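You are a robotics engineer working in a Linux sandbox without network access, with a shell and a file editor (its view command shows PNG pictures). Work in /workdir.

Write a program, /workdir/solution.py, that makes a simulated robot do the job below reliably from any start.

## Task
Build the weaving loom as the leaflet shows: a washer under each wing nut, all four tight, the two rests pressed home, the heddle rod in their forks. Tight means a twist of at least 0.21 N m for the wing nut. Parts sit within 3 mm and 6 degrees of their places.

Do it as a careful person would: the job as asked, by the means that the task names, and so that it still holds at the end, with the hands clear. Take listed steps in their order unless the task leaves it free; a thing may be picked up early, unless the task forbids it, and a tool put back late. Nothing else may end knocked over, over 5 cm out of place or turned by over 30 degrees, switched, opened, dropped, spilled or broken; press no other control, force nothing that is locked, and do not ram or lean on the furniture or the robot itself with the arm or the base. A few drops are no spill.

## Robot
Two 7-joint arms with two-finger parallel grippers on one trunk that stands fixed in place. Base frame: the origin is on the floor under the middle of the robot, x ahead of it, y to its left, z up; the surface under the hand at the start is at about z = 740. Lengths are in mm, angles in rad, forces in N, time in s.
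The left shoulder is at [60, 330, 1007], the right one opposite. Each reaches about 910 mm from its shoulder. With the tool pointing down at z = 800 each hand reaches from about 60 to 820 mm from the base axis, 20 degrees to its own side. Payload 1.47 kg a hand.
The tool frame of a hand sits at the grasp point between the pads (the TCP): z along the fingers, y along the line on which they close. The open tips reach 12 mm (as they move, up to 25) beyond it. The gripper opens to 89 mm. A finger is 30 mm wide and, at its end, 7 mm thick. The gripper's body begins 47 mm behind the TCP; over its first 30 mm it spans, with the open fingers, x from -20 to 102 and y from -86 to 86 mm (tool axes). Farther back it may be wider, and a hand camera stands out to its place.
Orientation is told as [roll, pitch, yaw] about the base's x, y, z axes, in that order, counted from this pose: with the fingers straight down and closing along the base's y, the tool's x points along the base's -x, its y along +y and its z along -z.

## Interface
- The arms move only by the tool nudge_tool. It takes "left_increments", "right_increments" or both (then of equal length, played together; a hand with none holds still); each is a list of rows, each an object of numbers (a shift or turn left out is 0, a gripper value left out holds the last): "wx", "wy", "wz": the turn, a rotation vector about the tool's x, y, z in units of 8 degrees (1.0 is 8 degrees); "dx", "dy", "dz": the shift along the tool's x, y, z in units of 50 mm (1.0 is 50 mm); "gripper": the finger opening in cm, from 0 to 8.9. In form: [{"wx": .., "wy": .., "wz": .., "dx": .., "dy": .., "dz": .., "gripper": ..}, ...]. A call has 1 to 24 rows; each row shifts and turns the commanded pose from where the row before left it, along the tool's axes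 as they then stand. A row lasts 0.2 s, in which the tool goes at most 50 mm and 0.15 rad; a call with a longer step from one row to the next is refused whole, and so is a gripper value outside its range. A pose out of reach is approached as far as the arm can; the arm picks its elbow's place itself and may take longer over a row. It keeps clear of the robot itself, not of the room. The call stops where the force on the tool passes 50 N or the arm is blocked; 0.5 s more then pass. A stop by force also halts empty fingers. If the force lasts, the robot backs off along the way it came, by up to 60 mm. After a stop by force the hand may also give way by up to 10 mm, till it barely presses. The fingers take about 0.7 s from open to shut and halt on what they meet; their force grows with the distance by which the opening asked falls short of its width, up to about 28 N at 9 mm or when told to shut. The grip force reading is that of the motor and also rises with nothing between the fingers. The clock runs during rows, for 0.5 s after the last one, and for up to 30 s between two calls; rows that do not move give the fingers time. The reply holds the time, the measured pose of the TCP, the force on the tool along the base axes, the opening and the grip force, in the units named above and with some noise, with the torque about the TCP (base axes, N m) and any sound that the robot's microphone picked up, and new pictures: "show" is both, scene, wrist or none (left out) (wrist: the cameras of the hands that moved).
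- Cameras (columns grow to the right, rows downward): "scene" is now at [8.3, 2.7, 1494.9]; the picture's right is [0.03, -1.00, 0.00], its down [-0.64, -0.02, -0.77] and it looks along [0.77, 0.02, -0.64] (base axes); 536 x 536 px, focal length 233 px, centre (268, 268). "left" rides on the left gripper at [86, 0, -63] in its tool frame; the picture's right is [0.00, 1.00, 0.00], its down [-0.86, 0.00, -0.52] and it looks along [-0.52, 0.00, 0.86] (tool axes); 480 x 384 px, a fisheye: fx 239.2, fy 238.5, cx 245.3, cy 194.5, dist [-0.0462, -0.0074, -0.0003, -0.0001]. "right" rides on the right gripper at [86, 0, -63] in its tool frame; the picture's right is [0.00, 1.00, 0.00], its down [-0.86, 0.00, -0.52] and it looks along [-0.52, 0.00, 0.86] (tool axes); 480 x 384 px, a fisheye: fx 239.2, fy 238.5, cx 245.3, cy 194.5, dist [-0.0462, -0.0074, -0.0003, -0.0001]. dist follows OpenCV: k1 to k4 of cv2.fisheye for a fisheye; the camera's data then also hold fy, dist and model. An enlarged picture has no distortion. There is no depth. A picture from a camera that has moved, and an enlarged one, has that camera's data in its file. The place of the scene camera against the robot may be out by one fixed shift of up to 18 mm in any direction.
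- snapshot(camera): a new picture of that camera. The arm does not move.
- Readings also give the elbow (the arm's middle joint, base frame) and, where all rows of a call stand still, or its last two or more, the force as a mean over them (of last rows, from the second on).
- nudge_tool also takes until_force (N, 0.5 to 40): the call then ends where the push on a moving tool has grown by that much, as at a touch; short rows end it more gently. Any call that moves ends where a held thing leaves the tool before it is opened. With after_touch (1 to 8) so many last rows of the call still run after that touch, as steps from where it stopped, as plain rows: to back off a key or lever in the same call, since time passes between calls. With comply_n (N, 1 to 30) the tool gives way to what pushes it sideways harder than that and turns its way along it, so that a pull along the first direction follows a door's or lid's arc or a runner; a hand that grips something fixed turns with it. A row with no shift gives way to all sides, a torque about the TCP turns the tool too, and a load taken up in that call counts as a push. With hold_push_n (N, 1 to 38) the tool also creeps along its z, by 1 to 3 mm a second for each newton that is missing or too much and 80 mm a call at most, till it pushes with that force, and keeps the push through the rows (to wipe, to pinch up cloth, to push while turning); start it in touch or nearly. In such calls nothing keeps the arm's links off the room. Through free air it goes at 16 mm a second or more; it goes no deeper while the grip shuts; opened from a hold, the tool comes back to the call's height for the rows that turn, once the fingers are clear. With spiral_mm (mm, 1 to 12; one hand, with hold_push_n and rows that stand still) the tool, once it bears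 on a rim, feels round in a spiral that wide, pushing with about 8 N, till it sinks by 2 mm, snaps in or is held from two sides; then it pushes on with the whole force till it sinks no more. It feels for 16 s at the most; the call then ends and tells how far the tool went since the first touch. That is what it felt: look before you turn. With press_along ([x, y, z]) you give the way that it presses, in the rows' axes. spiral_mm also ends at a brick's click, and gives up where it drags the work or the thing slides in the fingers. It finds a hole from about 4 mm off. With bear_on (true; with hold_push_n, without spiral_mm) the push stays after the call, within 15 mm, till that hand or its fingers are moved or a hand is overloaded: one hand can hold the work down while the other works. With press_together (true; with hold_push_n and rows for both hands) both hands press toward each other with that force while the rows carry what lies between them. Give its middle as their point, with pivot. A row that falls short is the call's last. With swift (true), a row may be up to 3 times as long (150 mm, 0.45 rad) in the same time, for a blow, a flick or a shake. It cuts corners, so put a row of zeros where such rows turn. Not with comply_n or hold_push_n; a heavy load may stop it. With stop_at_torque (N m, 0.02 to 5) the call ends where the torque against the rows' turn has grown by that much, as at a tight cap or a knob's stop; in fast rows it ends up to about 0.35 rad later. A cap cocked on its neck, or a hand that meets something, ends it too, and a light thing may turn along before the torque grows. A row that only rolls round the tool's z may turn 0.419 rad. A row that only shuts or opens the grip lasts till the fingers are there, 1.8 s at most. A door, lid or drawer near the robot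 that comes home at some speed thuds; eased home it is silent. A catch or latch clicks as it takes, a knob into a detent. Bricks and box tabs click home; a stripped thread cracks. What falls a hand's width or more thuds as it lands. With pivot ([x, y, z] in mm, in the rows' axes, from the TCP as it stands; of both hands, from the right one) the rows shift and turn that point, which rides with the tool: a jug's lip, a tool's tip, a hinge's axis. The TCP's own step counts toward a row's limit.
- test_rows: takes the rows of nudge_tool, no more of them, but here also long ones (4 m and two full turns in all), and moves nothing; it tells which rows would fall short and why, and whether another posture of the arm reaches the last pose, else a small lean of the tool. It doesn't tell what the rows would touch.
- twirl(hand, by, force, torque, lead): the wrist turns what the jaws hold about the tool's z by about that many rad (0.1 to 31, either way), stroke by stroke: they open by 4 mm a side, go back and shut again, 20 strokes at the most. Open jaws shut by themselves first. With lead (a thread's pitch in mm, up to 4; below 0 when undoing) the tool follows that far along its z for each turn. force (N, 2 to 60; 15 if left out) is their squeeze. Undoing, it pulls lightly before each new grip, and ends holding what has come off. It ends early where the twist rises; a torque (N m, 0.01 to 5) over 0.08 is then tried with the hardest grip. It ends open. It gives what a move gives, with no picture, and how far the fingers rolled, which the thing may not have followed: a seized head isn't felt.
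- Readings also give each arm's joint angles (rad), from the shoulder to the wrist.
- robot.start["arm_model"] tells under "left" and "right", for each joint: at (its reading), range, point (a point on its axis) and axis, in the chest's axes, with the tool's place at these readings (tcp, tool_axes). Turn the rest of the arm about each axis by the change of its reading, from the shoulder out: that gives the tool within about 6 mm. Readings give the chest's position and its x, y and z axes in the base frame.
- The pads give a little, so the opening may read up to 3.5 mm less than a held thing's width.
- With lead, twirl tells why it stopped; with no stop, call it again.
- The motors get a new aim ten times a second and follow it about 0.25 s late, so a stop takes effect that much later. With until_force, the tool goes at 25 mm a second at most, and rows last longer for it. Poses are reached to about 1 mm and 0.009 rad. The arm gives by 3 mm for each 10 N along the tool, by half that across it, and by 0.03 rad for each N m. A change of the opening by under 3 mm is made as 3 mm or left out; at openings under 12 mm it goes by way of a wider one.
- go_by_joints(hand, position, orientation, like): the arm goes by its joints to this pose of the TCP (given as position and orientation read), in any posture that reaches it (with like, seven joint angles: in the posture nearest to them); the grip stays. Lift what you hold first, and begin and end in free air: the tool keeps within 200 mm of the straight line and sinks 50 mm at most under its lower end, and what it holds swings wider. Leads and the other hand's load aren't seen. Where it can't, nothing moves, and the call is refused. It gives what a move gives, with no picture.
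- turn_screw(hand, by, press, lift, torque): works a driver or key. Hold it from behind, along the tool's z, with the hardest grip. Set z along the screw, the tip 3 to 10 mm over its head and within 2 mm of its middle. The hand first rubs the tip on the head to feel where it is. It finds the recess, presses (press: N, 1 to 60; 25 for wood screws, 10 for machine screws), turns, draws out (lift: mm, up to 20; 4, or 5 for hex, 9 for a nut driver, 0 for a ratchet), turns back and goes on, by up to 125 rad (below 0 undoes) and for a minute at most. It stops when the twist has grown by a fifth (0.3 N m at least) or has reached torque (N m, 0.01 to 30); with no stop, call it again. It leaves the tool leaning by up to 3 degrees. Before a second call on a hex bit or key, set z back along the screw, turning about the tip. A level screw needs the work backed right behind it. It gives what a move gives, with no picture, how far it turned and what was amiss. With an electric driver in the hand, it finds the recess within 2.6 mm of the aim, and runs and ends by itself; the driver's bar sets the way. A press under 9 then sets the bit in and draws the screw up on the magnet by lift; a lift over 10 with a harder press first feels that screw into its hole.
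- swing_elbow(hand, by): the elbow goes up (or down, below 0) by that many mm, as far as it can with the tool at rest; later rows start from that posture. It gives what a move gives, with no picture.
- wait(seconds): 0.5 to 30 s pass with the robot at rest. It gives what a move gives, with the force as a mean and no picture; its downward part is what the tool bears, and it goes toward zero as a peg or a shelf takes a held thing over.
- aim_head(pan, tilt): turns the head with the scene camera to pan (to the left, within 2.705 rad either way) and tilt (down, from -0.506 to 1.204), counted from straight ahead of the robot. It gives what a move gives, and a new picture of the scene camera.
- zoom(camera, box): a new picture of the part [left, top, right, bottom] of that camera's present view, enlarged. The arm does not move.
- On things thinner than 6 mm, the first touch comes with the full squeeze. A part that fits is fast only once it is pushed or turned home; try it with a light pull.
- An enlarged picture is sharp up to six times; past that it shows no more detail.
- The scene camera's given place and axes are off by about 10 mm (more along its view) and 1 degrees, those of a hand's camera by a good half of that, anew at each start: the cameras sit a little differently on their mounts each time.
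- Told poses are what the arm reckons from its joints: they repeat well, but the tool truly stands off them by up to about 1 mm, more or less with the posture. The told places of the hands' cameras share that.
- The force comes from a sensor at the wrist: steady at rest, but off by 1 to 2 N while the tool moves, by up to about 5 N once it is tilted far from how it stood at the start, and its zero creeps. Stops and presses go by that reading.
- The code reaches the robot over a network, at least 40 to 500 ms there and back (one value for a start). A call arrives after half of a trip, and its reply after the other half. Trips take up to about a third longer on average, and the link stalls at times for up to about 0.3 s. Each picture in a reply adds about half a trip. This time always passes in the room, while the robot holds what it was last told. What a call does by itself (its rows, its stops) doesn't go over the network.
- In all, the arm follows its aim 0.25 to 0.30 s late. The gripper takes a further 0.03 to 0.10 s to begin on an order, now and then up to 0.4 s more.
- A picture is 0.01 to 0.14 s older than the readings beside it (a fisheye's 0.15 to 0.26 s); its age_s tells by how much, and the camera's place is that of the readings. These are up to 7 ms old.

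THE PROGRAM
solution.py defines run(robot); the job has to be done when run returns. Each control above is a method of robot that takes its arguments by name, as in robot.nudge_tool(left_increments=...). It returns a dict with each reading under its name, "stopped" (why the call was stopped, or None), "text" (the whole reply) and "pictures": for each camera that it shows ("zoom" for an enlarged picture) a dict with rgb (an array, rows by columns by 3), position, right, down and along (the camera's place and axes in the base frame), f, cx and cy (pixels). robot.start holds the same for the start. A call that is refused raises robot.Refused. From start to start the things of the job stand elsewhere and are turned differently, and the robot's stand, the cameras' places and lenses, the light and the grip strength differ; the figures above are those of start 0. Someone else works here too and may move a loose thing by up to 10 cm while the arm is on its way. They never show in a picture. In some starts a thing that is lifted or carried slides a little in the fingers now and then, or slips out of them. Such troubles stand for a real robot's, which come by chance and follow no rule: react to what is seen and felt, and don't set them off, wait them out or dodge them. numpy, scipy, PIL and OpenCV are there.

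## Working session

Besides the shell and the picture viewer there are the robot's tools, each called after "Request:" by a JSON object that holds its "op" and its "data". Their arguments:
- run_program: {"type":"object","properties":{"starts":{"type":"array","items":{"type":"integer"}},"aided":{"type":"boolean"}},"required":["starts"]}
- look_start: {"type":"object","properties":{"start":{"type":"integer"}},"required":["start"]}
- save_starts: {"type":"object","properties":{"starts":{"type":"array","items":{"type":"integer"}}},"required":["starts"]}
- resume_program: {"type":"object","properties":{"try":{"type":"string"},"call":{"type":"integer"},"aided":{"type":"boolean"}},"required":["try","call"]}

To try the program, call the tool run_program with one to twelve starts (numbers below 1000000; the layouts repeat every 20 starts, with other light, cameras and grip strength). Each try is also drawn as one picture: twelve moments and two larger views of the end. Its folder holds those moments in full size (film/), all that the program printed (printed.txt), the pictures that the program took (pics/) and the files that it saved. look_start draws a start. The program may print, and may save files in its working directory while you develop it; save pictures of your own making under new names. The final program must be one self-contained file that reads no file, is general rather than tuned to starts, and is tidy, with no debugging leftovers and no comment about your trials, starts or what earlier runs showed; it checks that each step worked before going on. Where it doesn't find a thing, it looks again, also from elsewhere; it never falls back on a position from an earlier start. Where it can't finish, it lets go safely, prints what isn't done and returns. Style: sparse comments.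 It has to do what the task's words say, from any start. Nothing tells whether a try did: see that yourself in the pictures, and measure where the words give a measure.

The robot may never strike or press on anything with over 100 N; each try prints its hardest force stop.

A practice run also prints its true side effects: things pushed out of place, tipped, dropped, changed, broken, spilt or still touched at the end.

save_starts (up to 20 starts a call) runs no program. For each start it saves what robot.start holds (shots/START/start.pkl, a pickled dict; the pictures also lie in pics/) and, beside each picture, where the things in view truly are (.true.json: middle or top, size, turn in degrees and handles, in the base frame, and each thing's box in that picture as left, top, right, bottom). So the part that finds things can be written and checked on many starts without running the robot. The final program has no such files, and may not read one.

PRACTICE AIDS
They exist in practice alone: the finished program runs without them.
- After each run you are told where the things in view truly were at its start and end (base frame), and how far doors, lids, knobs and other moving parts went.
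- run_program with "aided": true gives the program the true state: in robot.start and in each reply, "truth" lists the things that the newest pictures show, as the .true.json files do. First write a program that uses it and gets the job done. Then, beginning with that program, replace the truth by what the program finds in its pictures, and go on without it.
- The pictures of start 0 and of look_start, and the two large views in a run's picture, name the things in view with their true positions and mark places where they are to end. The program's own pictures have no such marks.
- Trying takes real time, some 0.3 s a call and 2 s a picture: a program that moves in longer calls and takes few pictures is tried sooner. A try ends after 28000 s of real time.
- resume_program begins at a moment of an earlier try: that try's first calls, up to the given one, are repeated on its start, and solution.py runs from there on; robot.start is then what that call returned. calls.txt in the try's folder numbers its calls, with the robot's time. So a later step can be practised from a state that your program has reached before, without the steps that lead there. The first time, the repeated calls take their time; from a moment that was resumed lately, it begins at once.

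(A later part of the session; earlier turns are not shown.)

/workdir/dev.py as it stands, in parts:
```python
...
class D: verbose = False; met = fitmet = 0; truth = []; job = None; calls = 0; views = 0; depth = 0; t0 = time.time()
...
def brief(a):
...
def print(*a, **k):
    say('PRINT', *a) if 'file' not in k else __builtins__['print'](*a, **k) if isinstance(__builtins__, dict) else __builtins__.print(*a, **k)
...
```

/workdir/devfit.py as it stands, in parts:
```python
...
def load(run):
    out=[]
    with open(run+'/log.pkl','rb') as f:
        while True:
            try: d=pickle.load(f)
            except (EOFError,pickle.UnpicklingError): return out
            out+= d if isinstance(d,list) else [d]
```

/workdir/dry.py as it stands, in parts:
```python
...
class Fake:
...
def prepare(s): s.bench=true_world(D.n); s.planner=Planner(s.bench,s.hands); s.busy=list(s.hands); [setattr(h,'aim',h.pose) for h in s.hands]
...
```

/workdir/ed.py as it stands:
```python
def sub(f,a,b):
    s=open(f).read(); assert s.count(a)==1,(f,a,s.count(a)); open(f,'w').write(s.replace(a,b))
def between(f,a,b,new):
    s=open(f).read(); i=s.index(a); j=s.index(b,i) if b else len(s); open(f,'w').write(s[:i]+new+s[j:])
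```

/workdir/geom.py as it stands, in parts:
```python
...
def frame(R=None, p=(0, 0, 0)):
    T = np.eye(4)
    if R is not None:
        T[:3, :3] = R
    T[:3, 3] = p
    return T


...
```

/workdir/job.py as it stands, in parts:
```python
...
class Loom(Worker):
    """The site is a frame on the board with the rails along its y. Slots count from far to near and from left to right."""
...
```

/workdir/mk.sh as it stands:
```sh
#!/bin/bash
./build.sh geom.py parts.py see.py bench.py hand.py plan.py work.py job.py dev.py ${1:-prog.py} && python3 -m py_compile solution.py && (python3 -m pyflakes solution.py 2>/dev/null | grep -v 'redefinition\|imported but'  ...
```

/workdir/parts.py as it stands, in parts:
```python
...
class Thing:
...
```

```bash
cd /workdir && cat dry.py prog.py dev.py t_d.py
```

```text
import os,sys,pickle,json,time
os.makedirs('tmp/dry',exist_ok=True); src=open('solution.py').read(); root=os.getcwd(); os.chdir('tmp/dry'); exec(compile(src,root+'/solution.py','exec')); os.chdir(root)
def truths(n):
    out=[]
    for m in [n%20]+[k for k in (20,21,40,1007) if k%20==n%20]:
      for cam in ('scene','right','left'):
        for a in json.load(open(f'shots/{m}/pics/000_{cam}.true.json'))['things']:
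            if not any(b['name']==a['name'] and np.linalg.norm(np.subtract(a['centre'],b['centre']))<6 for b in out): out.append(a)
    return out
def true_world(n):
    tr=truths(n); r=[a for a in tr if a['name']=='heddle rod'][0]
    b=Bench.__new__(Bench); b.holders=Thing(holders,frame(p=[r['centre'][0]+10,r['centre'][1]+187,749.]),True); b.things=[b.holders]
    for a in tr:
        k={'loom rail':rail,'warp beam':beam,'heddle rod':rod,'wing nut':nut,'heddle rest':rest}.get(a['name'])
        if k:
            R=rz(np.radians(a['yaw']+180))@turn([-np.radians(a['tilt']),0,0]); t=Thing(k,frame(R,a['centre']-R@k.middle))
            h=b.height_over_support(t,())
            if abs(h)<1.5: t.T=lifted(t.T,-h)
            b.things.append(t)
    b.things+=[Thing(washer,b.board@frame(p=[x,STRIP_Y,8])) for x in (-120,-60,0,60)]
    if n<10 and os.path.exists(f'runs/016_start12{n}/state_studied.pkl'):
        b.things=[t for t in b.things if t.kind is not nut]+[Thing(nut,T) for k,T,*_ in pickle.load(open(f'runs/016_start12{n}/state_studied.pkl','rb'))['things'] if k=='wing nut']
    for x in (-150,150,100):
        if len(b.all(nut))<4: b.things.append(Thing(nut,Planner(b,[]).laid(nut,LYING[nut][0],apply(b.board,[x,-300,0]))))
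    return b
class Fake:
    class Refused(Exception): pass
    def __init__(s,n):
        s.start=pickle.load(open(f'shots/{n}/start.pkl','rb')); s.st=dict(s.start); s.t=0; s.strokes=0; s.twist=0; s.worst=99
        s.arm={h:Arm(s.start['arm_model'][h],s.start['chest position']) for h in ('left','right')}
        s.q={h:np.array(s.st[h+'_joint angles']) for h in s.arm}; s.aim={h:s.arm[h].forward(s.q[h])[0] for h in s.arm}
        for h in s.arm: s.tell(h)
        s.start=dict(s.st)
    def tell(s,h,stopped=None,text=''):
        T=s.arm[h].forward(s.q[h])[0]
        s.st.update({h+'_position':T[:3,3],h+'_orientation':Rot.from_matrix(T[:3,:3]@DOWN).as_euler('xyz'),h+'_joint angles':s.q[h],h+'_ft_torque':[0,0,s.twist],'time_s':s.t,'stopped':stopped,'text':text})
        return dict(s.st)
    def check(s,h):
        if D.job and D.job.bench:
            c,r=s.arm[h].balls(s.q[h]); low=c[:,2]-r<SWING_Z
            if low.any():
                g=min([(t.gap(c[low])-r[low]).min() for t in D.job.bench.things if t is not D.job.hands[h=='right'].load]+[(c[:,2]-r-D.job.bench.ground(c)).min()])
                if g<3: say('ARM NEAR',round(g))
    def nudge_tool(s,**k):
        h='left' if 'left_increments' in k else 'right'; rows=k[h+'_increments']; text=''; stopped=None; s.t+=0.8
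        assert 1<=len(rows)<=24
        for r in rows:
            d=np.array([r.get(a,0) for a in ('dx','dy','dz')])*50; w=np.array([r.get(a,0) for a in ('wx','wy','wz')])*np.radians(8); s.t+=0.2
            if np.linalg.norm(d)>50 or np.linalg.norm(w)>(0.419 if not d.any() and not w[:2].any() else 0.15): raise s.Refused(f'long row {r}')
            s.aim[h]=s.aim[h]@frame(turn(w),d); q=s.arm[h].solve(s.aim[h],s.q[h])
            if q is None: text='out of reach '+str(s.q[h].round(1)); s.aim[h]=s.arm[h].forward(s.q[h])[0]; break
            s.q[h]=q
            if abs(w[2]-0.04)<1e-3 and not d.any(): s.twist+=0.1
            if 'gripper' in r:
                o=r['gripper']*10; s.twist=0; s.t+=0.6
                if getattr(D,'width',0) and o<D.width: o=D.width
                s.st[h+'_gripper_width']=o
        s.check(h)
        if 'stop_at_torque' in k and abs(w[2])<0.11: stopped='torque'
        return s.tell(h,stopped,text)
    def go_by_joints(s,hand,position,orientation,like):
        a,b=s.q[hand],np.array(like); p=np.array([s.arm[hand].forward(q)[0][:3,3] for q in np.linspace(a,b,30)])
        t=np.clip((p-p[0])@(p[-1]-p[0])/max((p[-1]-p[0])@(p[-1]-p[0]),1e-6),0,1); dev=np.linalg.norm(p-p[0]-t[:,None]*(p[-1]-p[0]),axis=1).max()
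        if dev>190 or min(p[0,2],p[-1,2])-p[:,2].min()>45: say('REFUSED',dev); raise s.Refused('far')
        for q in np.linspace(a,b,8): s.q[hand]=q; s.check(hand)
        s.aim[hand]=s.arm[hand].forward(b)[0]; s.t+=1.5+np.abs(a-b).max()*1.2; D.jumps=getattr(D,'jumps',0)+1; return s.tell(hand)
def blank(h,*a):
    v=copy(h.lens); v.tool=h.pose; v.T=h.pose@h.mount; return v
Hand.zoom=blank
Bench.fit=lambda s,views,thing,*a,**k:(thing.T,1.0)
def bp(s,views,kind,middle,skip=(),guess=None,held=False,**k):
    t=Thing(kind,guess)
    if kind is nut and not held and guess[2,2]>0.68: t.T=D.job.planner.laid(nut,rz(yaw_of(guess)),t.middle)
    return t,1.0
Bench.best_pose=bp
Bench.search=lambda s,views,kind,n,*a:(s.things.extend(D.group),D.group)[1]
_st=Loom.study
def study(s,thing):
    D.group=[t for t in s.bench.all(thing.kind,built=False) if not t.studied and np.linalg.norm(t.middle-thing.middle)<2*thing.kind.radius]; _st(s,thing)
Loom.study=study
def fit(place,spread,*a,**k): place(np.zeros(len(spread))); return np.zeros(len(spread)),1.0
def agreement(*a): return 1.0
_cl=Loom.clasp
def clasp(s,c):
    D.width=c.grip.width
    try: return _cl(s,c)
    finally: D.width=0
Loom.clasp=clasp
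Loom.survey=lambda s:None
def save(k): pass
def keep_world(k): pass
def prepare(s): s.bench=true_world(D.n); s.planner=Planner(s.bench,s.hands); s.busy=list(s.hands); [setattr(h,'aim',h.pose) for h in s.hands]
Loom.prepare=prepare
if __name__=='__main__':
  for n in eval(sys.argv[1]):
    D.n=n; D.jumps=0; _LOG=open(f'tmp/dry/{n}.log','w'); t=time.process_time(); f=Fake(n)
    try: main(f)
    except Exception: sys.stdout.write(traceback.format_exc()[-900:])
    L=open(f'tmp/dry/{n}.log').read()
    sys.stdout.write(f"\n{n}: t {f.t:.0f} cpu {time.process_time()-t:.0f} jumps {D.jumps} "+' '.join(f'{w}:{L.count(w)}' for w in ('clasp','push_free','PRINT','REFUSED','ARM NEAR','out of reach') if L.count(w)))

def main(robot):
    j = D.job = Loom(robot)
    for k, (words, step, *slot) in enumerate(j.steps()):
        say('STEP', k, words)
        D.verbose = 'tighten' in words or 'press' in words
        try: j.persist(step, *slot)
        except Trouble: sys.stdout.write('failed to ' + words); j.free_hands(); break
        save(k)
        if 'tighten' in words or 'rest' in words or 'run down' in words: truth(j.busy[0], 'nut|rail|beam|rest', 300)
    for h in j.busy: j.park(h)
import pickle, os, time, traceback, functools, sys, io
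np.set_printoptions(precision=2, suppress=True, linewidth=200)
_LOG = open('dev.log', 'w')
_PKL = open('log.pkl', 'wb')
class D: verbose = False; met = fitmet = 0; truth = []; job = None; calls = 0; views = 0; depth = 0; t0 = time.time()
def now(): return D.job.state['time_s'] if D.job else 0
def say(*a):
    print(f'{now():6.1f} #{D.calls}' + ' ' * D.depth, *a, file=_LOG, flush=True)
import re as _re
START = int(_re.search(r'start(\d+)', os.getcwd()).group(1)) if _re.search(r'start(\d+)', os.getcwd()) else -1
def six(T):
    return np.r_[T[:3,3], Rot.from_matrix(T[:3,:3]).as_rotvec()*100]
def pose_text(T):
    return f'{T[:3,3].round(1)} yaw {np.degrees(np.arctan2(T[1,0],T[0,0])):.1f} tilt {np.degrees(np.arccos(np.clip(T[2,2],-1,1))):.1f}'
def brief(a):
    if isinstance(a, Thing): return f'<{a.kind.name} {pose_text(a.T)}>'
    if isinstance(a, (Hand, Kind)): return a.name
    if isinstance(a, Carry):
        e = a.goal @ inv(a.grasp); lean = lambda T: np.degrees(np.arcsin(T[2,0])).round()
        return f'<{a.thing.middle.round()} {a.hand.name} c{a.cost:.1f} w{a.grip.width:.0f}+{a.opening-a.grip.width:.0f} p{lean(a.tool):.0f}/r{np.degrees(np.arcsin(a.tool[2,1])):.0f}->p{lean(e):.0f} {a.goal[:3,3].round()}>'
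    if isinstance(a, np.ndarray): return str(a[:3,3].round(1)) if a.shape == (4,4) else str(a.round(2).tolist()) if a.size < 10 else '..'
    if isinstance(a, tuple): return '(' + ' '.join(map(brief, a)) + ')'
    if isinstance(a, (list, View, dict)): return '..'
    if isinstance(a, float): return f'{a:.2f}'
    return str(a) if not hasattr(a, '__dict__') else ''
def rep(h, tag=''):
    say(tag, h.pose[:3,3], 'aim', (h.aim-h.pose)[:3,3].round(1), 'w', h.opening, 'F', h.reading('wrist_force'), 'M', h.reading('ft_torque')[2], 'J7', h.joints[6])
def trace(cls, name, after=None, quiet=False):
    f = getattr(cls, name)
    @functools.wraps(f)
    def g(self, *a, **k):
        if not quiet: say(name, *map(brief, a)); D.depth += 1
        t = time.process_time()
        try: r = f(self, *a, **k)
        finally: D.depth -= not quiet
        if after: after(self, r, *a, **k)
        elif quiet: say(name, *map(brief, a), '->', brief(r), f'{time.process_time()-t:.1f}s')
        return r
    setattr(cls, name, g)
def world():
    return [(t.kind.name, t.T.copy(), t.built) for t in D.job.bench.things] if D.job and D.job.bench else []
def _zoomed(h, v, *a):
    v.id = D.views; D.views += 1
    pickle.dump(dict(tag='view', id=v.id, hand=h.name, jpg=cv2.imencode('.png', v.rgb)[1], T=v.T, told=v.told, f=v.f, c=v.c, k=v.k, cast=v.cast, tool=v.tool, opening=h.opening, time=now(), world=world()), _PKL); _PKL.flush()
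def keep_world(tag):
    pickle.dump(dict(tag='world', why=tag, id=D.views, world=world(), fix={h.name:(h.fix,h.cast,h.mount) for h in D.job.hands}), _PKL); _PKL.flush()
trace(Hand, 'zoom', _zoomed, True)
def _called(h, r, control, **k):
    extra = [l for l in h.state['text'].split('\n') if not _re.match(r'(time_s|left_|right_|chest|head pan|\w+ joints allow|stopped in)', l) and l.strip() and not _re.search(r'stops so far|^hardest', l)]
    if r or extra: say('  !', control, r, '|', ' '.join(extra)[:260], 'q', h.joints.round(1).tolist() if 'lean' in str(r) or 'block' in str(r) else '')
    if 'hold_push_n' in k or 'stop_at_torque' in k or D.verbose: rep(h, '   ' + ' '.join(f'{a}={b}' for a, b in k.items() if 'incr' not in a))
trace(Hand, 'call', _called, True)
for n in ('survey','study','clasp','put','put_aside','slide_rail','put_back','push_free'):
    if hasattr(Loom, n): trace(Loom, n)
trace(Planner, 'first_carry', None, True)
trace(Loom, 'measure_rails', None, True)
trace(Loom, 'lower', lambda s, r, h, g, *a, **k: say('lower', f'{r:.2f}', 'miss', (h.pose-g)[:2,3], 'F', h.reading('wrist_force'), 'w', h.opening), True)
trace(Hand, 'grip', lambda h, r, o: say('grip', round(o,1), h.opening) if h.opening > o + 1.5 or o < 9 and h.opening < 5 else None, True)
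def _fit(b, r, views, thing, *a, **k): D.met = r[1]
trace(Bench, 'fit', _fit, True)
def _best(b, r, *a, **k): D.met = r[1]
trace(Bench, 'best_pose', _best, True)
def wrap_measure(name):
    f = getattr(Loom, name)
    def g(self, hand, *a):
        thing = a[0] if a else hand.load
        before = thing.T.copy() if a else hand.grasp.copy(); v = D.views
        try: return f(self, hand, *a)
        finally:
            new = thing.T if a else hand.grasp
            say(name, f'v{v}', hand.name[0], brief(thing) if a else f'w {hand.opening} ' + pose_text(new), 'd', six(inv(before) @ new).round(1), f'met {D.met:.2f}'); keep_world(name)
    setattr(Loom, name, g)
wrap_measure('inspect'); wrap_measure('regard')
def _studied(s, r, thing):
    keep_world('study'); say('  ', f'v{D.views-2}', f'met {D.met:.2f}', *[brief(t) for t in s.bench.all(thing.kind) if np.linalg.norm(t.middle - thing.middle) < 2 * thing.kind.radius])
trace(Loom, 'study', _studied, True)
def _refit(self, views, point, *a):
    before = self.site
    try: return _refit0(self, views, point, *a)
    finally: say('refit', f'v{D.views-len(views)}', (apply(self.site @ inv(before), point) - point).round(1), f'{np.degrees(yaw_of(self.site @ inv(before))):.1f} met {D.fitmet:.2f}'); keep_world('refit')
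_refit0 = Loom.refit; Loom.refit = _refit
def print(*a, **k):
    say('PRINT', *a) if 'file' not in k else __builtins__['print'](*a, **k) if isinstance(__builtins__, dict) else __builtins__.print(*a, **k)
def _stock(s, r, views):
    keep_world('stock'); say('stock', 'board', six(s.bench.board), *[six(h.fix) for h in s.hands])
    for t in s.bench.things[1:]:
        if t.kind is not washer or len(s.bench.all(washer)) < 4: say('   ', brief(t), t.built)
trace(Loom, 'take_stock', _stock, True)
trace(Loom, 'gauge_nut', lambda s, r, h, c: (say('gauge', f'v{D.views-1} {r:.2f} met {D.fitmet:.2f}', brief(s.mounted(nut, c))), keep_world('gauge')), True)
_fitf = fit
def fit(*a, **k):
    r = _fitf(*a, **k); D.fitmet = r[1]; return r
class Counting:
    def __init__(self, robot): self.__dict__['robot'] = robot
    def __getattr__(self, n):
        a = getattr(self.robot, n)
        if n in ('start', 'Refused'): return a
        def g(**k):
            D.calls += 1
            r = a(**k)
            if r.get('truth'): D.truth = r['truth']
            return r
        return g
def truth(h, word, within=150):
    ts = D.truth if isinstance(D.truth, list) else D.truth.get('things', [])
    say('   TRUTH', *[f"{t['name'].split()[-1]} {t['centre']} y{t['yaw']} t{t['tilt']};" for t in ts if _re.search(word, t['name']) and np.linalg.norm(h.pose[:2, 3] - t['centre'][:2]) < (25 if 'nut' in t['name'] else within)])
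def save(tag):
    j = D.job; path = os.path.abspath(f'state_{tag}.pkl')
    pickle.dump(dict(calls=D.calls, things=[(t.kind.name, t.T, t.built, t.studied, t.slot) for t in j.bench.things],
        hands=[dict(mount=h.mount, fix=h.fix, cast=h.cast, aim=h.aim, grasp=h.grasp, load=j.bench.things.index(h.load) if h.load else None, lens=h.lens.__dict__) for h in j.hands],
        busy=[h.name for h in j.busy], state={k: v for k, v in j.state.items() if k != 'pictures'}, extra={k: v for k, v in j.__dict__.items() if k not in ('robot','state','hands','busy','bench','planner','carry')}), open(path, 'wb'))
    say('SAVED', tag)
def restore(robot, path):
    d = pickle.load(open(path, 'rb')); j = Loom.__new__(Loom); j.__dict__.update(d['extra']); j.robot = robot; j.carry = None
    j.state = d['state']; j.state.update({k: v for k, v in robot.start.items() if k != 'pictures'})
    kinds = {k.name: k for k in (rail, beam, rod, washer, nut, rest, holders)}
    j.bench = Bench.__new__(Bench); j.bench.things = []
    for k, T, b, s, slot in d['things']:
        t = Thing(kinds[k], T, b); t.studied = s; t.slot = slot; j.bench.things.append(t)
    j.bench.holders = j.bench.things[0]; j.hands = []
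    for name, hd in zip(('left', 'right'), d['hands']):
        h = Hand.__new__(Hand); h.robot, h.state, h.name, h.side = robot, j.state, name, 1 if name == 'left' else -1
        h.arm = Arm(j.state['arm_model'][name], j.state['chest position']); h.__dict__.update(hd); h.rested = False; h.lens = View.__new__(View); h.lens.__dict__.update(hd['lens'])
        h.load = None if hd['load'] is None else j.bench.things[hd['load']]; j.hands.append(h)
    j.busy = [h for h in j.hands if h.name in d['busy']]; j.planner = Planner(j.bench, j.hands); D.calls = d['calls']; D.job = j
    return j
def run(robot):
    try: main(Counting(robot))
    except Exception: say(traceback.format_exc()); sys.stdout.write(traceback.format_exc()[-300:])
    say('END real', round(time.time() - D.t0), 'cpu', round(time.process_time()))
exec(open('dry.py').read().split("if __name__")[0])
D.n=10; j=D.job=Loom(Fake(10)); j.prepare()
P=j.planner
for th in j.bench.all(washer):
    for h in j.hands:
        c=P.carries(th,th.T,any_way(np.array([542,121,791.])),GRIPS[washer],[h]); sys.stdout.write(f'{th.middle} {h.name} {brief(c)}\n')
th=j.bench.all(washer)[2]; g=GRIPS[washer][0]
for costs,tools,sq in g.poses(th.T):
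    ok=P.clear_of_room(g,tools); k=0
    sys.stdout.write(f"{costs[0]:.2f} {ok.sum()} {P.crowding(g,tools[k],th.points,P.surroundings(th,th.middle))} {P.strain(j.hands[1],tools[k])}\n")
```

```bash
cd /workdir && cat bench.py see.py
```

```text
from see import *


def levelled(thing):
    """Its pose, with the axes that are nearly level made so."""
    R = thing.T[:3, :3]
    for k in (0, 1):
        if abs(R[2, k]) < 0.045:
            R = turn(np.cross(R[:, k], unit(R[:, k] * [1, 1, 0]))) @ R
    return frame(R, thing.middle - R @ thing.kind.middle)


class Bench:
    """The board and the things on the table, as they were last seen."""

    def __init__(self, views):
        P = grid(np.arange(250, 1000, 6.0), np.arange(-650, 800, 6.0), BOARD_Z)
        level = top_view(views, P, lambda view, P: np.clip(-5 * view.hues(view.project(P)).sum(-1) - 0.3, -1, 1))
        score, place, yaw = best_bar(level, P, 360, 880, np.radians(np.arange(-12, 13, 2)), rim=30)
        if score < 0.2:
            raise Trouble('the board is not in sight')
        self.holders = Thing(holders, frame(rz(yaw), place), built=True)
        self.things = [self.holders]

    @property
    def board(self):
        return self.holders.T

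    @property
    def wall(self):
        """Where the things that stand behind the board begin."""
        return self.board[0, 3] + 183

    def cast(self, views):
        """The board's hues in these views."""
        P = apply(self.board, grid(np.linspace(-160, 160, 30), np.linspace(-420, 420, 70), 0).reshape(-1, 3))
        hues = np.vstack([view.hues(view.project(P))[view.sees(P)] + view.cast for view in views])
        return np.median(hues[hues.sum(1) < np.percentile(hues.sum(1), 75)], 0)

    def all(self, kind, built=None):
        return [t for t in self.things if t.kind is kind and built in (None, t.built)]

    def near(self, point, distance, skip=()):
        return [t for t in self.things if t not in skip and t.gap(point)[0] < distance]

    def ground(self, P, margin=0.0):
        on_board = (np.abs(apply(inv(self.board), P)[..., :2]) < [180 + margin, 440 + margin]).all(-1)
        return np.where(on_board, BOARD_Z, TABLE_Z)

    def height_over_support(self, thing, skip):
        P = thing.points
        height = (P[:, 2] - self.ground(P, -0.8)).min()
        in_hole = np.linalg.norm((P[:, None] - apply(self.board, HOLDER_HOLES))[..., :2], axis=2).min(1) < 5.5
        for other in self.near(thing.middle, thing.kind.radius, [thing, *skip]):
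            Q = P[~in_hole] if other is self.holders else P
            if other.gap(Q).min() < 3:
                height = min([height] + [h for h in np.arange(-6, 3.1, 0.5) if other.gap(Q - h * UP).min() < -0.7][:1])
        return height

    def fit(self, views, thing, spread, reach, skip=(), **how):
        """The thing's pose after a fit to the edges in these views, and the share of its edges that were met."""
        others = self.near(thing.middle, thing.kind.radius + 50, [thing, *skip])
        views = [v.behind(others) for v in views if v.inside(v.project(thing.points[::20])).any()]
        centred = frame(p=thing.middle)
        local = inv(centred) @ thing.T
        x, met = fit(lambda x: [(v, thing.kind.shape, nudged(centred, x) @ local) for v in views], spread, reach, **how)
        return nudged(centred, x) @ local, met

    def set_down(self, thing, view, limit, skip=()):
        """Slides the thing along the line of sight until it bears on what is under it."""
        sight = unit(thing.middle - view.T[:3, 3])
        height = self.height_over_support(thing, skip)
        if abs(height) < limit and sight[2] < -0.4:
            thing.T = frame(p=-sight * height / sight[2]) @ thing.T
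            return 0.0
        return height

    def best_pose(self, views, kind, middle, skip=(), slack=8.0, guess=None, held=False):
        """The small part of that kind near the point, in whichever way it lies, and how sure that is."""
        known = self.near(middle, 90, skip)

        def score(thing, spread, reach, **how):
            thing.T, met = self.fit(views, thing, spread, reach, skip, **how)
            return met * np.mean([agreement(view, thing, known) for view in views])

        found = []
        for view in views:
            for T in match(view, kind, middle, known, slack):
                thing = Thing(kind, T)
                if not held:
                    self.set_down(thing, view, kind.radius, skip)
                found.append(thing)
        found += [] if guess is None else [Thing(kind, guess)]
        found.sort(key=lambda thing: -score(thing, [3, 3, 3, 20, 20, 20], 0.09 * kind.radius, step=6, rounds=5))
        ranked = []
        for thing in found[:3]:
            sure = score(thing, [4, 4, 4, 10, 10, 10], 1.2)
            if not held:
                thing.T = levelled(thing)
                off = self.set_down(thing, views[0], 5 if len(views) == 1 else 2, skip)
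                sure *= 0.7 if off else 1
            ranked.append((thing, sure))
        return max(ranked, key=lambda f: f[1])

    def search(self, views, kind, count, corner, extent):
        """Looks in that stretch of the table for so many more things of the kind, and adds those that it finds."""
        cell = 3.0 if kind.radius > 60 else 1.5
        height = {rail: 17, beam: 14, rod: 11}.get(kind, 7)
        P = grid(*(np.arange(c, c + e, cell) for c, e in zip(corner, extent)), BOARD_Z + height)
        finder = self.find_bars if kind.radius > 60 else self.find_washers if kind is washer else self.find_small
        found = []
        for thing in finder(views, kind, P) if count else ():
            self.things.append(thing)
            found.append(thing)
            if len(found) == count:
                break
        return found

    def colour_map(self, views, kind, P):
        return top_view(views, P, lambda view, P: evidence(view, kind, P, self.things))

    def find_bars(self, views, kind, P):
        level = self.colour_map(views, kind, P)
        length = 170 if kind is rod else kind.size[0]
        for _ in range(5):
            score, place, yaw = best_bar(level, P, length, kind.size[1], np.radians(np.arange(0, 180, 4)))
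            if score < 0.35:
                return
            thing = Thing(kind, frame(rz(yaw), [*place[:2], self.ground(place) - kind.shape.V[:, 2].min()]))
            thing.T, _ = self.fit(views, thing, [8, 8, 1, 0.5, 0.5, 5], 8, step=8)
            thing.T, met = self.fit(views, thing, [4, 4, 3, 3, 3, 2], 3, step=8)
            if met > 0.4:
                self.set_down(thing, self.views_of(views, thing.middle)[0], 6)
                yield thing
            level[thing.gap(P * [1, 1, 0] + thing.middle * UP).reshape(level.shape) < 6] = 0

    def views_of(self, views, point):
        """The best view of the point, and one from elsewhere if that is nearly as good."""
        def worth(view):
            rim = np.abs(2 * view.project(point) / view.size - 1).max() + 70 * view.scale(point) / view.size[0]
            return view.sees(point[None])[0] * view.scale(point) * min(1, 2 - rim) ** 4 * unit(view.T[:3, 3] - point)[2]

        best, *others = sorted(views, key=worth, reverse=True)
        return [best] + [v for v in others if worth(v) > 0.3 * worth(best) and np.linalg.norm(v.T[:3, 3] - best.T[:3, 3]) > 40][:1]

    def find_small(self, views, kind, P):
        level = self.colour_map(views, kind, P).clip(0)
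        disc = cv2.getStructuringElement(cv2.MORPH_ELLIPSE, (int(1.05 * kind.radius) | 1,) * 2).astype(np.float32)
        doubtful = []
        for _ in range(kind.count + 4):
            share = cv2.filter2D(level, -1, disc / disc.sum())
            if share.max() < 0.1:
                break
            place = P[np.unravel_index(share.argmax(), share.shape)]
            best = self.views_of(views, place)
            view = best[0]
            thing, sure = self.best_pose(best, kind, place, slack=0.4 * kind.radius)
            if sure > 0.35:
                level[covered(view, [(kind.shape, thing.T)], view.project(P), int(4 * view.scale(place)))] = 0
                yield thing
            else:
                level[np.linalg.norm(P - place, axis=-1) < 0.8 * kind.radius] = 0
                doubtful.append((sure, thing))
        for sure, thing in sorted(doubtful, key=lambda f: -f[0]):
            if sure > 0.1:
                yield thing

    def find_washers(self, views, kind, P):
        peaks = []
        for view in views:
            corners = view.on_plane(box((0, view.size[0]), (0, view.size[1]), (0,))[:, :2], P[0, 0, 2])
            low, high = np.maximum(corners.min(0), P[0, 0]), np.minimum(corners.max(0), P[-1, -1])
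            if (high - low)[:2].min() > 30:
                Q = grid(np.arange(low[0], high[0], 0.8), np.arange(low[1], high[1], 0.8), P[0, 0, 2])
                score = ring_map(view, Q)
                tops = (score == cv2.dilate(score, np.ones((15, 15), np.uint8))) & (score > 0.6)
                peaks += [(s, p, view) for s, p in zip(score[tops], Q[tops])]
        for _, place, view in sorted(peaks, key=lambda f: -f[0])[:30]:
            thing = Thing(kind, frame(self.board[:3, :3], place))
            self.set_down(thing, view, 20)
            if all(np.linalg.norm((t.middle - thing.middle)[:2]) > 9 for t in self.all(washer)):
                thing.T, met = self.fit([view], thing, [3, 3, 0.3, 0, 0, 0], 2, step=2)
                if met > 0.6:
                    yield thing
from parts import *
from functools import lru_cache
from numpy.lib.stride_tricks import sliding_window_view

CELLS = 20


def grid(xs, ys, z):
    x, y = np.meshgrid(xs, ys, indexing='ij')
    return np.stack([x, y, np.full(x.shape, z)], -1)


def silhouette(shape, uv, size):
    """The area that the shape covers, from the pixels of its corners."""
    mask, first = np.zeros(size[::-1], np.uint8), 0
    uv = np.int32(np.clip(uv, -4000, 4000) * 16)
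    for part in shape.parts:
        cv2.fillConvexPoly(mask, cv2.convexHull(uv[first:first + len(part)]), 1, shift=4)
        first += len(part)
    return mask


def covered(view, items, uv, grow=1):
    """Which of these pixels show one of the (shape, pose) items."""
    mask = np.zeros(view.size[::-1], np.uint8)
    for shape, T in items:
        corners = apply(T, shape.V)
        if apply(inv(view.T), corners)[:, 2].min() > 5:
            mask |= silhouette(shape, view.project(corners), view.size)
    return sample(cv2.dilate(mask, np.ones((2 * grow + 1,) * 2, np.uint8)), uv) > 0


def evidence(view, kind, P, known):
    """For each point: 1 where the view shows the kind's colour, -1 where it shows another, 0 where it cannot tell."""
    uv = view.project(P)
    level = 2 * kind.colour(view.hues(uv)) - 1
    alike = covered(view, [(t.kind.shape, t.T) for t in known if t.kind.colour is kind.colour], uv, 2)
    behind = covered(view, [(t.kind.shape, t.T) for t in known] + view.hidden_by[:1], uv)
    return np.float32(np.where(behind, np.maximum(level, 0), level) * (view.inside(uv) & ~alike))


def top_view(views, P, level):
    """A map over the points, each taken from the view that has it nearest and most in the middle."""
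    out, best = np.full(P.shape[:2], -1, np.float32), np.zeros(P.shape[:2])
    for view in views:
        uv = view.project(P)
        worth = view.inside(uv) * (1.3 - np.abs(2 * uv / view.size - 1).max(-1)) / ((P - view.T[:3, 3]) ** 2).sum(-1) ** 2
        use = worth > best
        use[use] = ~covered(view, view.hidden_by[:1], uv[use]) if use.any() else False
        if use.any():
            out[use], best[use] = level(view, P[use]), worth[use]
    return out


def best_bar(level, P, length, width, yaws, rim=8.0):
    """Score, place and yaw of the rectangle that stands out most on the map."""
    cell = P[1, 0, 0] - P[0, 0, 0]
    n = int(np.hypot(length, width) / 2 + rim) // int(cell) + 1
    spread = grid(*[np.arange(-n, n + 1) * cell] * 2, 0)
    found = []
    for yaw in yaws:
        outside = (np.abs(spread @ rz(yaw))[..., :2] - [length / 2, width / 2]).max(-1)
        inner, outer = outside < 0, (outside > 3) & (outside < 3 + rim)
        score = cv2.filter2D(level, -1, np.float32(inner / inner.sum() - 0.4 * outer / outer.sum()), borderType=cv2.BORDER_REPLICATE)
        found.append((score.max() / 1.4, P[np.unravel_index(score.argmax(), score.shape)], yaw))
    return max(found, key=lambda f: f[0])


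@lru_cache(None)
def templates(kind):
    """The kind's silhouettes in all its turns, as a camera 200 mm away sees them."""
    i = np.arange(220) + 0.5
    tilt, around = np.arccos(1 - 2 * i / len(i)), np.pi * (1 + 5 ** 0.5) * i
    turns = np.concatenate([Rot.from_euler('ZYZ', np.stack([around, tilt, np.full(len(i), roll)], 1)).as_matrix()
                            for roll in np.arange(14) * np.pi / 14])
    masks = []
    for R in turns:
        corners = (kind.shape.V - kind.middle) @ R.T
        uv = corners[:, :2] * 200 / (200 + corners[:, 2:]) * CELLS / kind.radius + CELLS
        fine = silhouette(kind.shape, 2 * uv + 0.5, (4 * CELLS + 2,) * 2)
        masks.append(fine.reshape(2 * CELLS + 1, 2, -1, 2).sum((1, 3), dtype=np.uint8).ravel())
    return turns, np.array(masks)


def same_turn(A, B, within):
    return min(angle_of(A.T @ B), angle_of(A.T @ B @ rz(np.pi))) < within


def match(view, kind, middle, known, slack=8.0, keep=10):
    """The poses near that point whose silhouettes best cover the kind's colour."""
    along = unit(middle - view.T[:3, 3])
    right = unit(np.cross(view.T[:3, 1], along))
    axes = np.stack([right, np.cross(along, right), along], 1)
    cell = kind.radius / CELLS
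    n = int(slack / cell) + 1
    spread = grid(*[np.arange(-CELLS - n, CELLS + n + 1) * cell] * 2, 0).transpose(1, 0, 2)
    patch = evidence(view, kind, middle + spread @ axes.T, known)
    windows = sliding_window_view(patch, (2 * CELLS + 1,) * 2).reshape((2 * n + 1) ** 2, -1).T
    turns, masks = templates(kind)
    scores = np.vstack([np.float32(chunk) @ windows for chunk in np.array_split(masks, 8)])
    poses = []
    for k in np.argsort(-scores.max(1))[:400]:
        R = axes @ turns[k]
        if not any(same_turn(R, T[:3, :3], 0.4) for T in poses):
            row, column = divmod(scores[k].argmax(), 2 * n + 1)
            poses.append(frame(R, middle + axes @ [column - n, row - n, 0] * cell - R @ kind.middle))
            if len(poses) == keep:
                break
    return poses


def agreement(view, thing, known):
    """How well the thing's silhouette and the patch of its colour overlap, from 0 to 1."""
    kind, eye = thing.kind, view.T[:3, 3]
    across = unit(np.cross(view.T[:3, 1], thing.middle - eye))
    axes = np.stack([across, unit(np.cross(thing.middle - eye, across)), np.zeros(3)])
    P = thing.middle + grid(*[np.linspace(-1.15, 1.15, 70) * kind.radius] * 2, 0) @ axes
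    level = evidence(view, kind, P, known)
    inside = covered(view, [(kind.shape, thing.T)], view.project(P), 0)
    near = cv2.dilate(np.uint8(inside), np.ones((13, 13), np.uint8)) > 0
    hit, empty, left = level[inside].clip(0).sum(), -level[inside].clip(None, 0).sum(), level[near & ~inside].clip(0).sum()
    return hit / (hit + empty + 0.5 * left + 0.1 * inside.sum() + 1e-6)


def ring_map(view, P):
    """How much a washer's two rims stand out around each point of the map."""
    cell = P[1, 0, 0] - P[0, 0, 0]
    uv = view.project(P)
    shade = np.log(sample(view.smooth, uv) + 15)
    r = np.linalg.norm(grid(*[np.arange(-int(13 / cell), int(13 / cell) + 1) * cell] * 2, 0), axis=-1)

    def step(a, b):
        return cv2.filter2D(shade, -1, np.float32(a / a.sum() - b / b.sum()))

    outer, inner = step((r > 7) & (r < 8.6), (r > 9.6) & (r < 11.2)), step((r > 3.9) & (r < 5.5), r < 2.8)
    body = np.float32((r > 4.2) & (r < 8.2))
    mean = cv2.filter2D(shade, -1, body / body.sum())
    mottle = np.sqrt(np.maximum(cv2.filter2D(shade ** 2, -1, body / body.sum()) - mean ** 2, 0).sum(-1))
    return np.minimum(np.linalg.norm(outer, axis=-1), np.linalg.norm(inner, axis=-1)) / (mottle + 0.05) * view.inside(uv, 20)
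```

```bash
cd /workdir && ./mk.sh; python3 - <<'E'
import json
for a in json.load(open('shots/10/pics/000_scene.true.json'))['things']:
    print(a['name'],a['centre'],a.get('size'),a['yaw'],a['tilt'])
E
cat > t_d.py <<'E'
exec(open('dry.py').read().split("if __name__")[0])
D.n=10; j=D.job=Loom(Fake(10)); j.prepare()
for t in j.bench.things: sys.stdout.write(brief(t)+'\n')
E
python3 t_d.py
```

```text
loom rail [719.0, 199.0, 773.0] [280.0, 32.0, 48.0] -115.0 0
warp beam [635.0, 471.0, 761.0] [220.0, 30.0, 24.0] 177.0 0
warp beam [637.0, 589.0, 761.0] [220.0, 30.0, 24.0] 152.0 0
steel washer [569.0, -75.0, 758.0] [18.0, 18.0, 2.0] -90.0 0
steel washer [629.0, -75.0, 758.0] [18.0, 18.0, 2.0] -90.0 0
heddle rod [679.0, -17.0, 760.0] [22.0, 214.0, 22.0] -90.0 11
heddle rest [686.0, -263.0, 757.0] [40.0, 16.0, 50.0] -48.0 90
heddle rest [585.0, -252.0, 757.0] [40.0, 16.0, 50.0] 90.0 90
wing nut [756.0, -252.0, 754.0] [32.0, 14.0, 18.0] -149.0 116
wing nut [606.0, -162.0, 754.0] [32.0, 14.0, 18.0] 179.0 116
wing nut [607.0, -125.0, 754.0] [32.0, 14.0, 18.0] 65.0 116
wing nut [653.0, -210.0, 754.0] [32.0, 14.0, 18.0] 112.0 116
loom rail [538.0, 267.0, 773.0] [280.0, 32.0, 48.0] -87.0 0
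work board [689.0, 170.0, 751.0] [880.0, 360.0, 23.0] -90.0 0
<holders [689. 170. 749.] yaw 0.0 tilt 0.0>
<rail [719. 199. 749.] yaw 65.0 tilt 0.0>
<beam [635. 471. 749.] yaw -3.0 tilt 0.0>
<beam [637. 589. 749.] yaw -28.0 tilt 0.0>
<heddle rod [679. -17. 760.] yaw 90.0 tilt 11.0>
<rest [ 695.7 -254.3  757. ] yaw 132.0 tilt 90.0>
<rest [ 572. -252.  757.] yaw -90.0 tilt 90.0>
<wing nut [ 760.  -258.7  757.9] yaw 31.0 tilt 116.0>
<wing nut [ 605.9 -169.8  757.9] yaw -1.0 tilt 116.0>
<wing nut [ 599.9 -121.7  757.9] yaw -115.0 tilt 116.0>
<wing nut [ 645.7 -212.9  757.9] yaw -68.0 tilt 116.0>
<rail [538. 267. 749.] yaw 93.0 tilt 0.0>
<washer [569. -75. 757.] yaw 0.0 tilt 0.0>
<washer [629. -75. 757.] yaw 0.0 tilt 0.0>
<washer [689. -75. 757.] yaw 0.0 tilt 0.0>
<washer [749. -75. 757.] yaw 0.0 tilt 0.0>
```

```bash
cd /workdir && python3 - <<'E'
from ed import *
sub('dry.py',"t=Thing(k,frame(R,a['centre']-R@k.middle))","R=np.eye(3) if k is rod else R; t=Thing(k,frame(R,a['centre']-R@k.middle))")
E
(timeout 560 python3 dry.py "[10,0,1,2,3,4,5,6,7,8]" > tmp/dA.txt 2>&1 & timeout 560 python3 dry.py "[9,11,12,13,14,15,16,17,18,19]" > tmp/dB.txt 2>&1; wait); cat tmp/dA.txt tmp/dB.txt
```

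```text
failed to start wing nut 4
10: t 696 cpu 50 jumps 49 clasp:15 push_free:5 PRINT:5
0: t 1185 cpu 25 jumps 96 clasp:22 push_free:1 out of reach:16
1: t 1131 cpu 25 jumps 96 clasp:20 push_free:1 out of reach:11failed to start wing nut 4
2: t 708 cpu 22 jumps 52 clasp:15 push_free:5 PRINT:5 out of reach:1failed to start wing nut 4
3: t 661 cpu 34 jumps 47 clasp:14 push_free:5 PRINT:5
4: t 1159 cpu 20 jumps 89 clasp:21 out of reach:1
5: t 1169 cpu 31 jumps 86 clasp:21 push_free:1 out of reach:6
6: t 1066 cpu 18 jumps 82 clasp:21 out of reach:20failed to start wing nut 4
7: t 1169 cpu 148 jumps 96 clasp:15 push_free:21 PRINT:5 out of reach:1
8: t 1073 cpu 16 jumps 84 clasp:21 out of reach:19failed to start wing nut 4
9: t 1919 cpu 55 jumps 130 clasp:59 PRINT:7 out of reach:20failed to start wing nut 4
11: t 635 cpu 75 jumps 52 clasp:15 push_free:5 PRINT:5 out of reach:20
12: t 1057 cpu 15 jumps 97 clasp:20 ARM NEAR:2 out of reach:23
13: t 1152 cpu 24 jumps 91 clasp:21 out of reach:1failed to start wing nut 4
14: t 676 cpu 23 jumps 62 clasp:15 push_free:5 PRINT:5 out of reach:26
15: t 1144 cpu 21 jumps 91 clasp:21 out of reach:11
16: t 1072 cpu 21 jumps 89 clasp:21 ARM NEAR:2 out of reach:26
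17: t 1032 cpu 14 jumps 91 clasp:20 out of reach:23
18: t 1143 cpu 21 jumps 84 clasp:21 out of reach:1
19: t 1058 cpu 27 jumps 91 clasp:21 out of reach:25
```

```bash
cd /workdir && grep -B12 -A14 -m1 push_free tmp/dry/10.log | cut -c1-220; echo ....; grep -n 'out of reach' tmp/dry/0.log | head -4 | cut -c1-200; grep -B6 -m1 'out of reach' tmp/dry/0.log | cut -c1-200; echo ...;  grep -B6 -m1 'out of reach' tmp/dry/4.log | cut -c1-200; echo; grep -B3 'ARM NEAR' tmp/dry/12.log | cut -c1-200
```

```text
 651.8 #0    stop_at_torque=0.07 [542.04 346.43 826.73] aim [-0.   0.  -0.1] w 8.0 F [0. 0. 0.] M 0.0 J7 -2.7309074421114636
 656.4 #0 gauge v-1 3.48 met 0.00 <wing nut [542.1 346.5 790.1] yaw -150.7 tilt 0.0>
 660.6 #0    stop_at_torque=0.07 [542.04 346.43 826.72] aim [ 0. -0.  0.] w 8.0 F [0. 0. 0.] M 0.0 J7 -2.8172433921195865
 665.2 #0 gauge v-1 2.48 met 0.00 <wing nut [542.1 346.5 789.1] yaw -155.8 tilt 0.0>
 674.4 #0    stop_at_torque=0.07 [542.05 346.43 824.75] aim [-0.  0. -0.] w 8.0 F [0. 0. 0.] M 0.0 J7 -2.7230912541129646
 679.0 #0 gauge v-1 1.48 met 0.00 <wing nut [542.1 346.5 788.1] yaw -150.6 tilt 0.0>
 686.2 #0   ! nudge_tool torque |  q 
 686.2 #0    stop_at_torque=0.07 [541.97 346.46 824.6 ] aim [0. 0. 0.] w 8.0 F [0. 0. 0.] M 0.0 J7 -1.8536773272358782
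 687.8 #0 gauge v-1 0.48 met 0.00 <wing nut [542.1 346.5 787.1] yaw -98.8 tilt 0.0>
 687.8 #0    TRUTH
 687.8 #0 STEP 16 start wing nut 4
 687.8 #0 first_carry .. .. .. -> (None True) 0.9s
 687.8 #0 push_free ..
 687.8 #0 PRINT there is no way to take a wing nut
 691.6 #0 first_carry .. .. .. -> (None True) 0.6s
 691.6 #0 push_free ..
 691.6 #0 PRINT there is no way to take a wing nut
 691.6 #0 first_carry .. .. .. -> (None True) 0.6s
 691.6 #0 push_free ..
 691.6 #0 PRINT there is no way to take a wing nut
 691.6 #0 first_carry .. .. .. -> (None True) 0.7s
 691.6 #0 push_free ..
 691.6 #0 PRINT there is no way to take a wing nut
 691.6 #0 first_carry .. .. .. -> (None True) 1.0s
 691.6 #0 push_free ..
 691.6 #0 PRINT there is no way to take a wing nut
....
84: 255.2 #0   ! nudge_tool None | out of reach [ 0.8  1.3  0.6  0.4 -0.6  1.  -2.7] q 
85: 256.2 #0   ! nudge_tool None | out of reach [ 0.8  1.3  0.6  0.4 -0.6  1.  -2.7] q 
86: 257.2 #0   ! nudge_tool None | out of reach [ 0.8  1.3  0.6  0.4 -0.6  1.  -2.7] q 
87: 258.2 #0   ! nudge_tool None | out of reach [ 0.8  1.3  0.6  0.4 -0.6  1.  -2.7] q 
 236.8 #0 clasp <[ 689. -125.  757.] right c3.4 w18+14 p29/r0->p29 [535. 325. 791.]>
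 241.0 #0  lower -0.00 miss [0.06 0.04] F [0. 0. 0.] w 32.06
 242.6 #0  grip 9.1 18.06
 244.8 #0 regard v0 r w 18.06 [-11.9   0.   21.7] yaw -0.0 tilt 151.4 d [-0. -0. -0.  0.  0.  0.] met 0.00
 254.0 #0 refit v-2 [0. 0. 0.] 0.0 met 0.00
 254.0 #0 regard v0 r w 18.06 [-11.9   0.   21.7] yaw -0.0 tilt 151.4 d [ 0. -0.  0. -0.  0.  0.] met 0.00
 255.2 #0   ! nudge_tool None | out of reach [ 0.8  1.3  0.6  0.4 -0.6  1.  -2.7] q 
...
 263.3 #0 first_carry .. .. .. -> (<[699. -75. 758.] right c0.8 w18+14 p0/r0->p0 [492.  80. 791.]> True) 0.9s
 273.2 #0 inspect v0 r <washer [698.3 -75.  756. ] yaw 0.0 tilt 0.0> d [-0.7  0.  -1.   0.   0.   0. ] met 0.00
 273.2 #0 clasp <[698. -75. 757.] right c0.3 w18+14 p0/r0->p0 [492.  80. 791.]>
 277.4 #0  lower -0.01 miss [0.05 0.02] F [0. 0. 0.] w 32.06
 279.0 #0  grip 9.1 18.06
 281.2 #0 regard v0 r w 18.06 [-0.1 -0.  22.5] yaw -0.0 tilt 180.0 d [-0.  0.  0. -0.  0.  0.] met 0.00
 289.7 #0   ! nudge_tool None | out of reach [ 1.1  0.6 -0.4  1.6  0.3  1.   3. ] q 

 922.7 #0 regard v0 r w 40.0 [-22.6  -0.   28. ] yaw 90.0 tilt 107.2 d [-0. -0.  0. -0. -0. -0.] met 0.00
 933.7 #0 refit v-1 [0. 0. 0.] 0.0 met 0.00
 933.7 #0 regard v0 r w 40.0 [-22.6  -0.   28. ] yaw 90.0 tilt 107.2 d [-0. -0.  0.  0. -0.  0.] met 0.00
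 935.5 #0 ARM NEAR 2
 937.5 #0 lower 0.08 miss [0.02 0.11] F [0. 0. 0.] w 40.0
 937.5 #0 ARM NEAR 2
```

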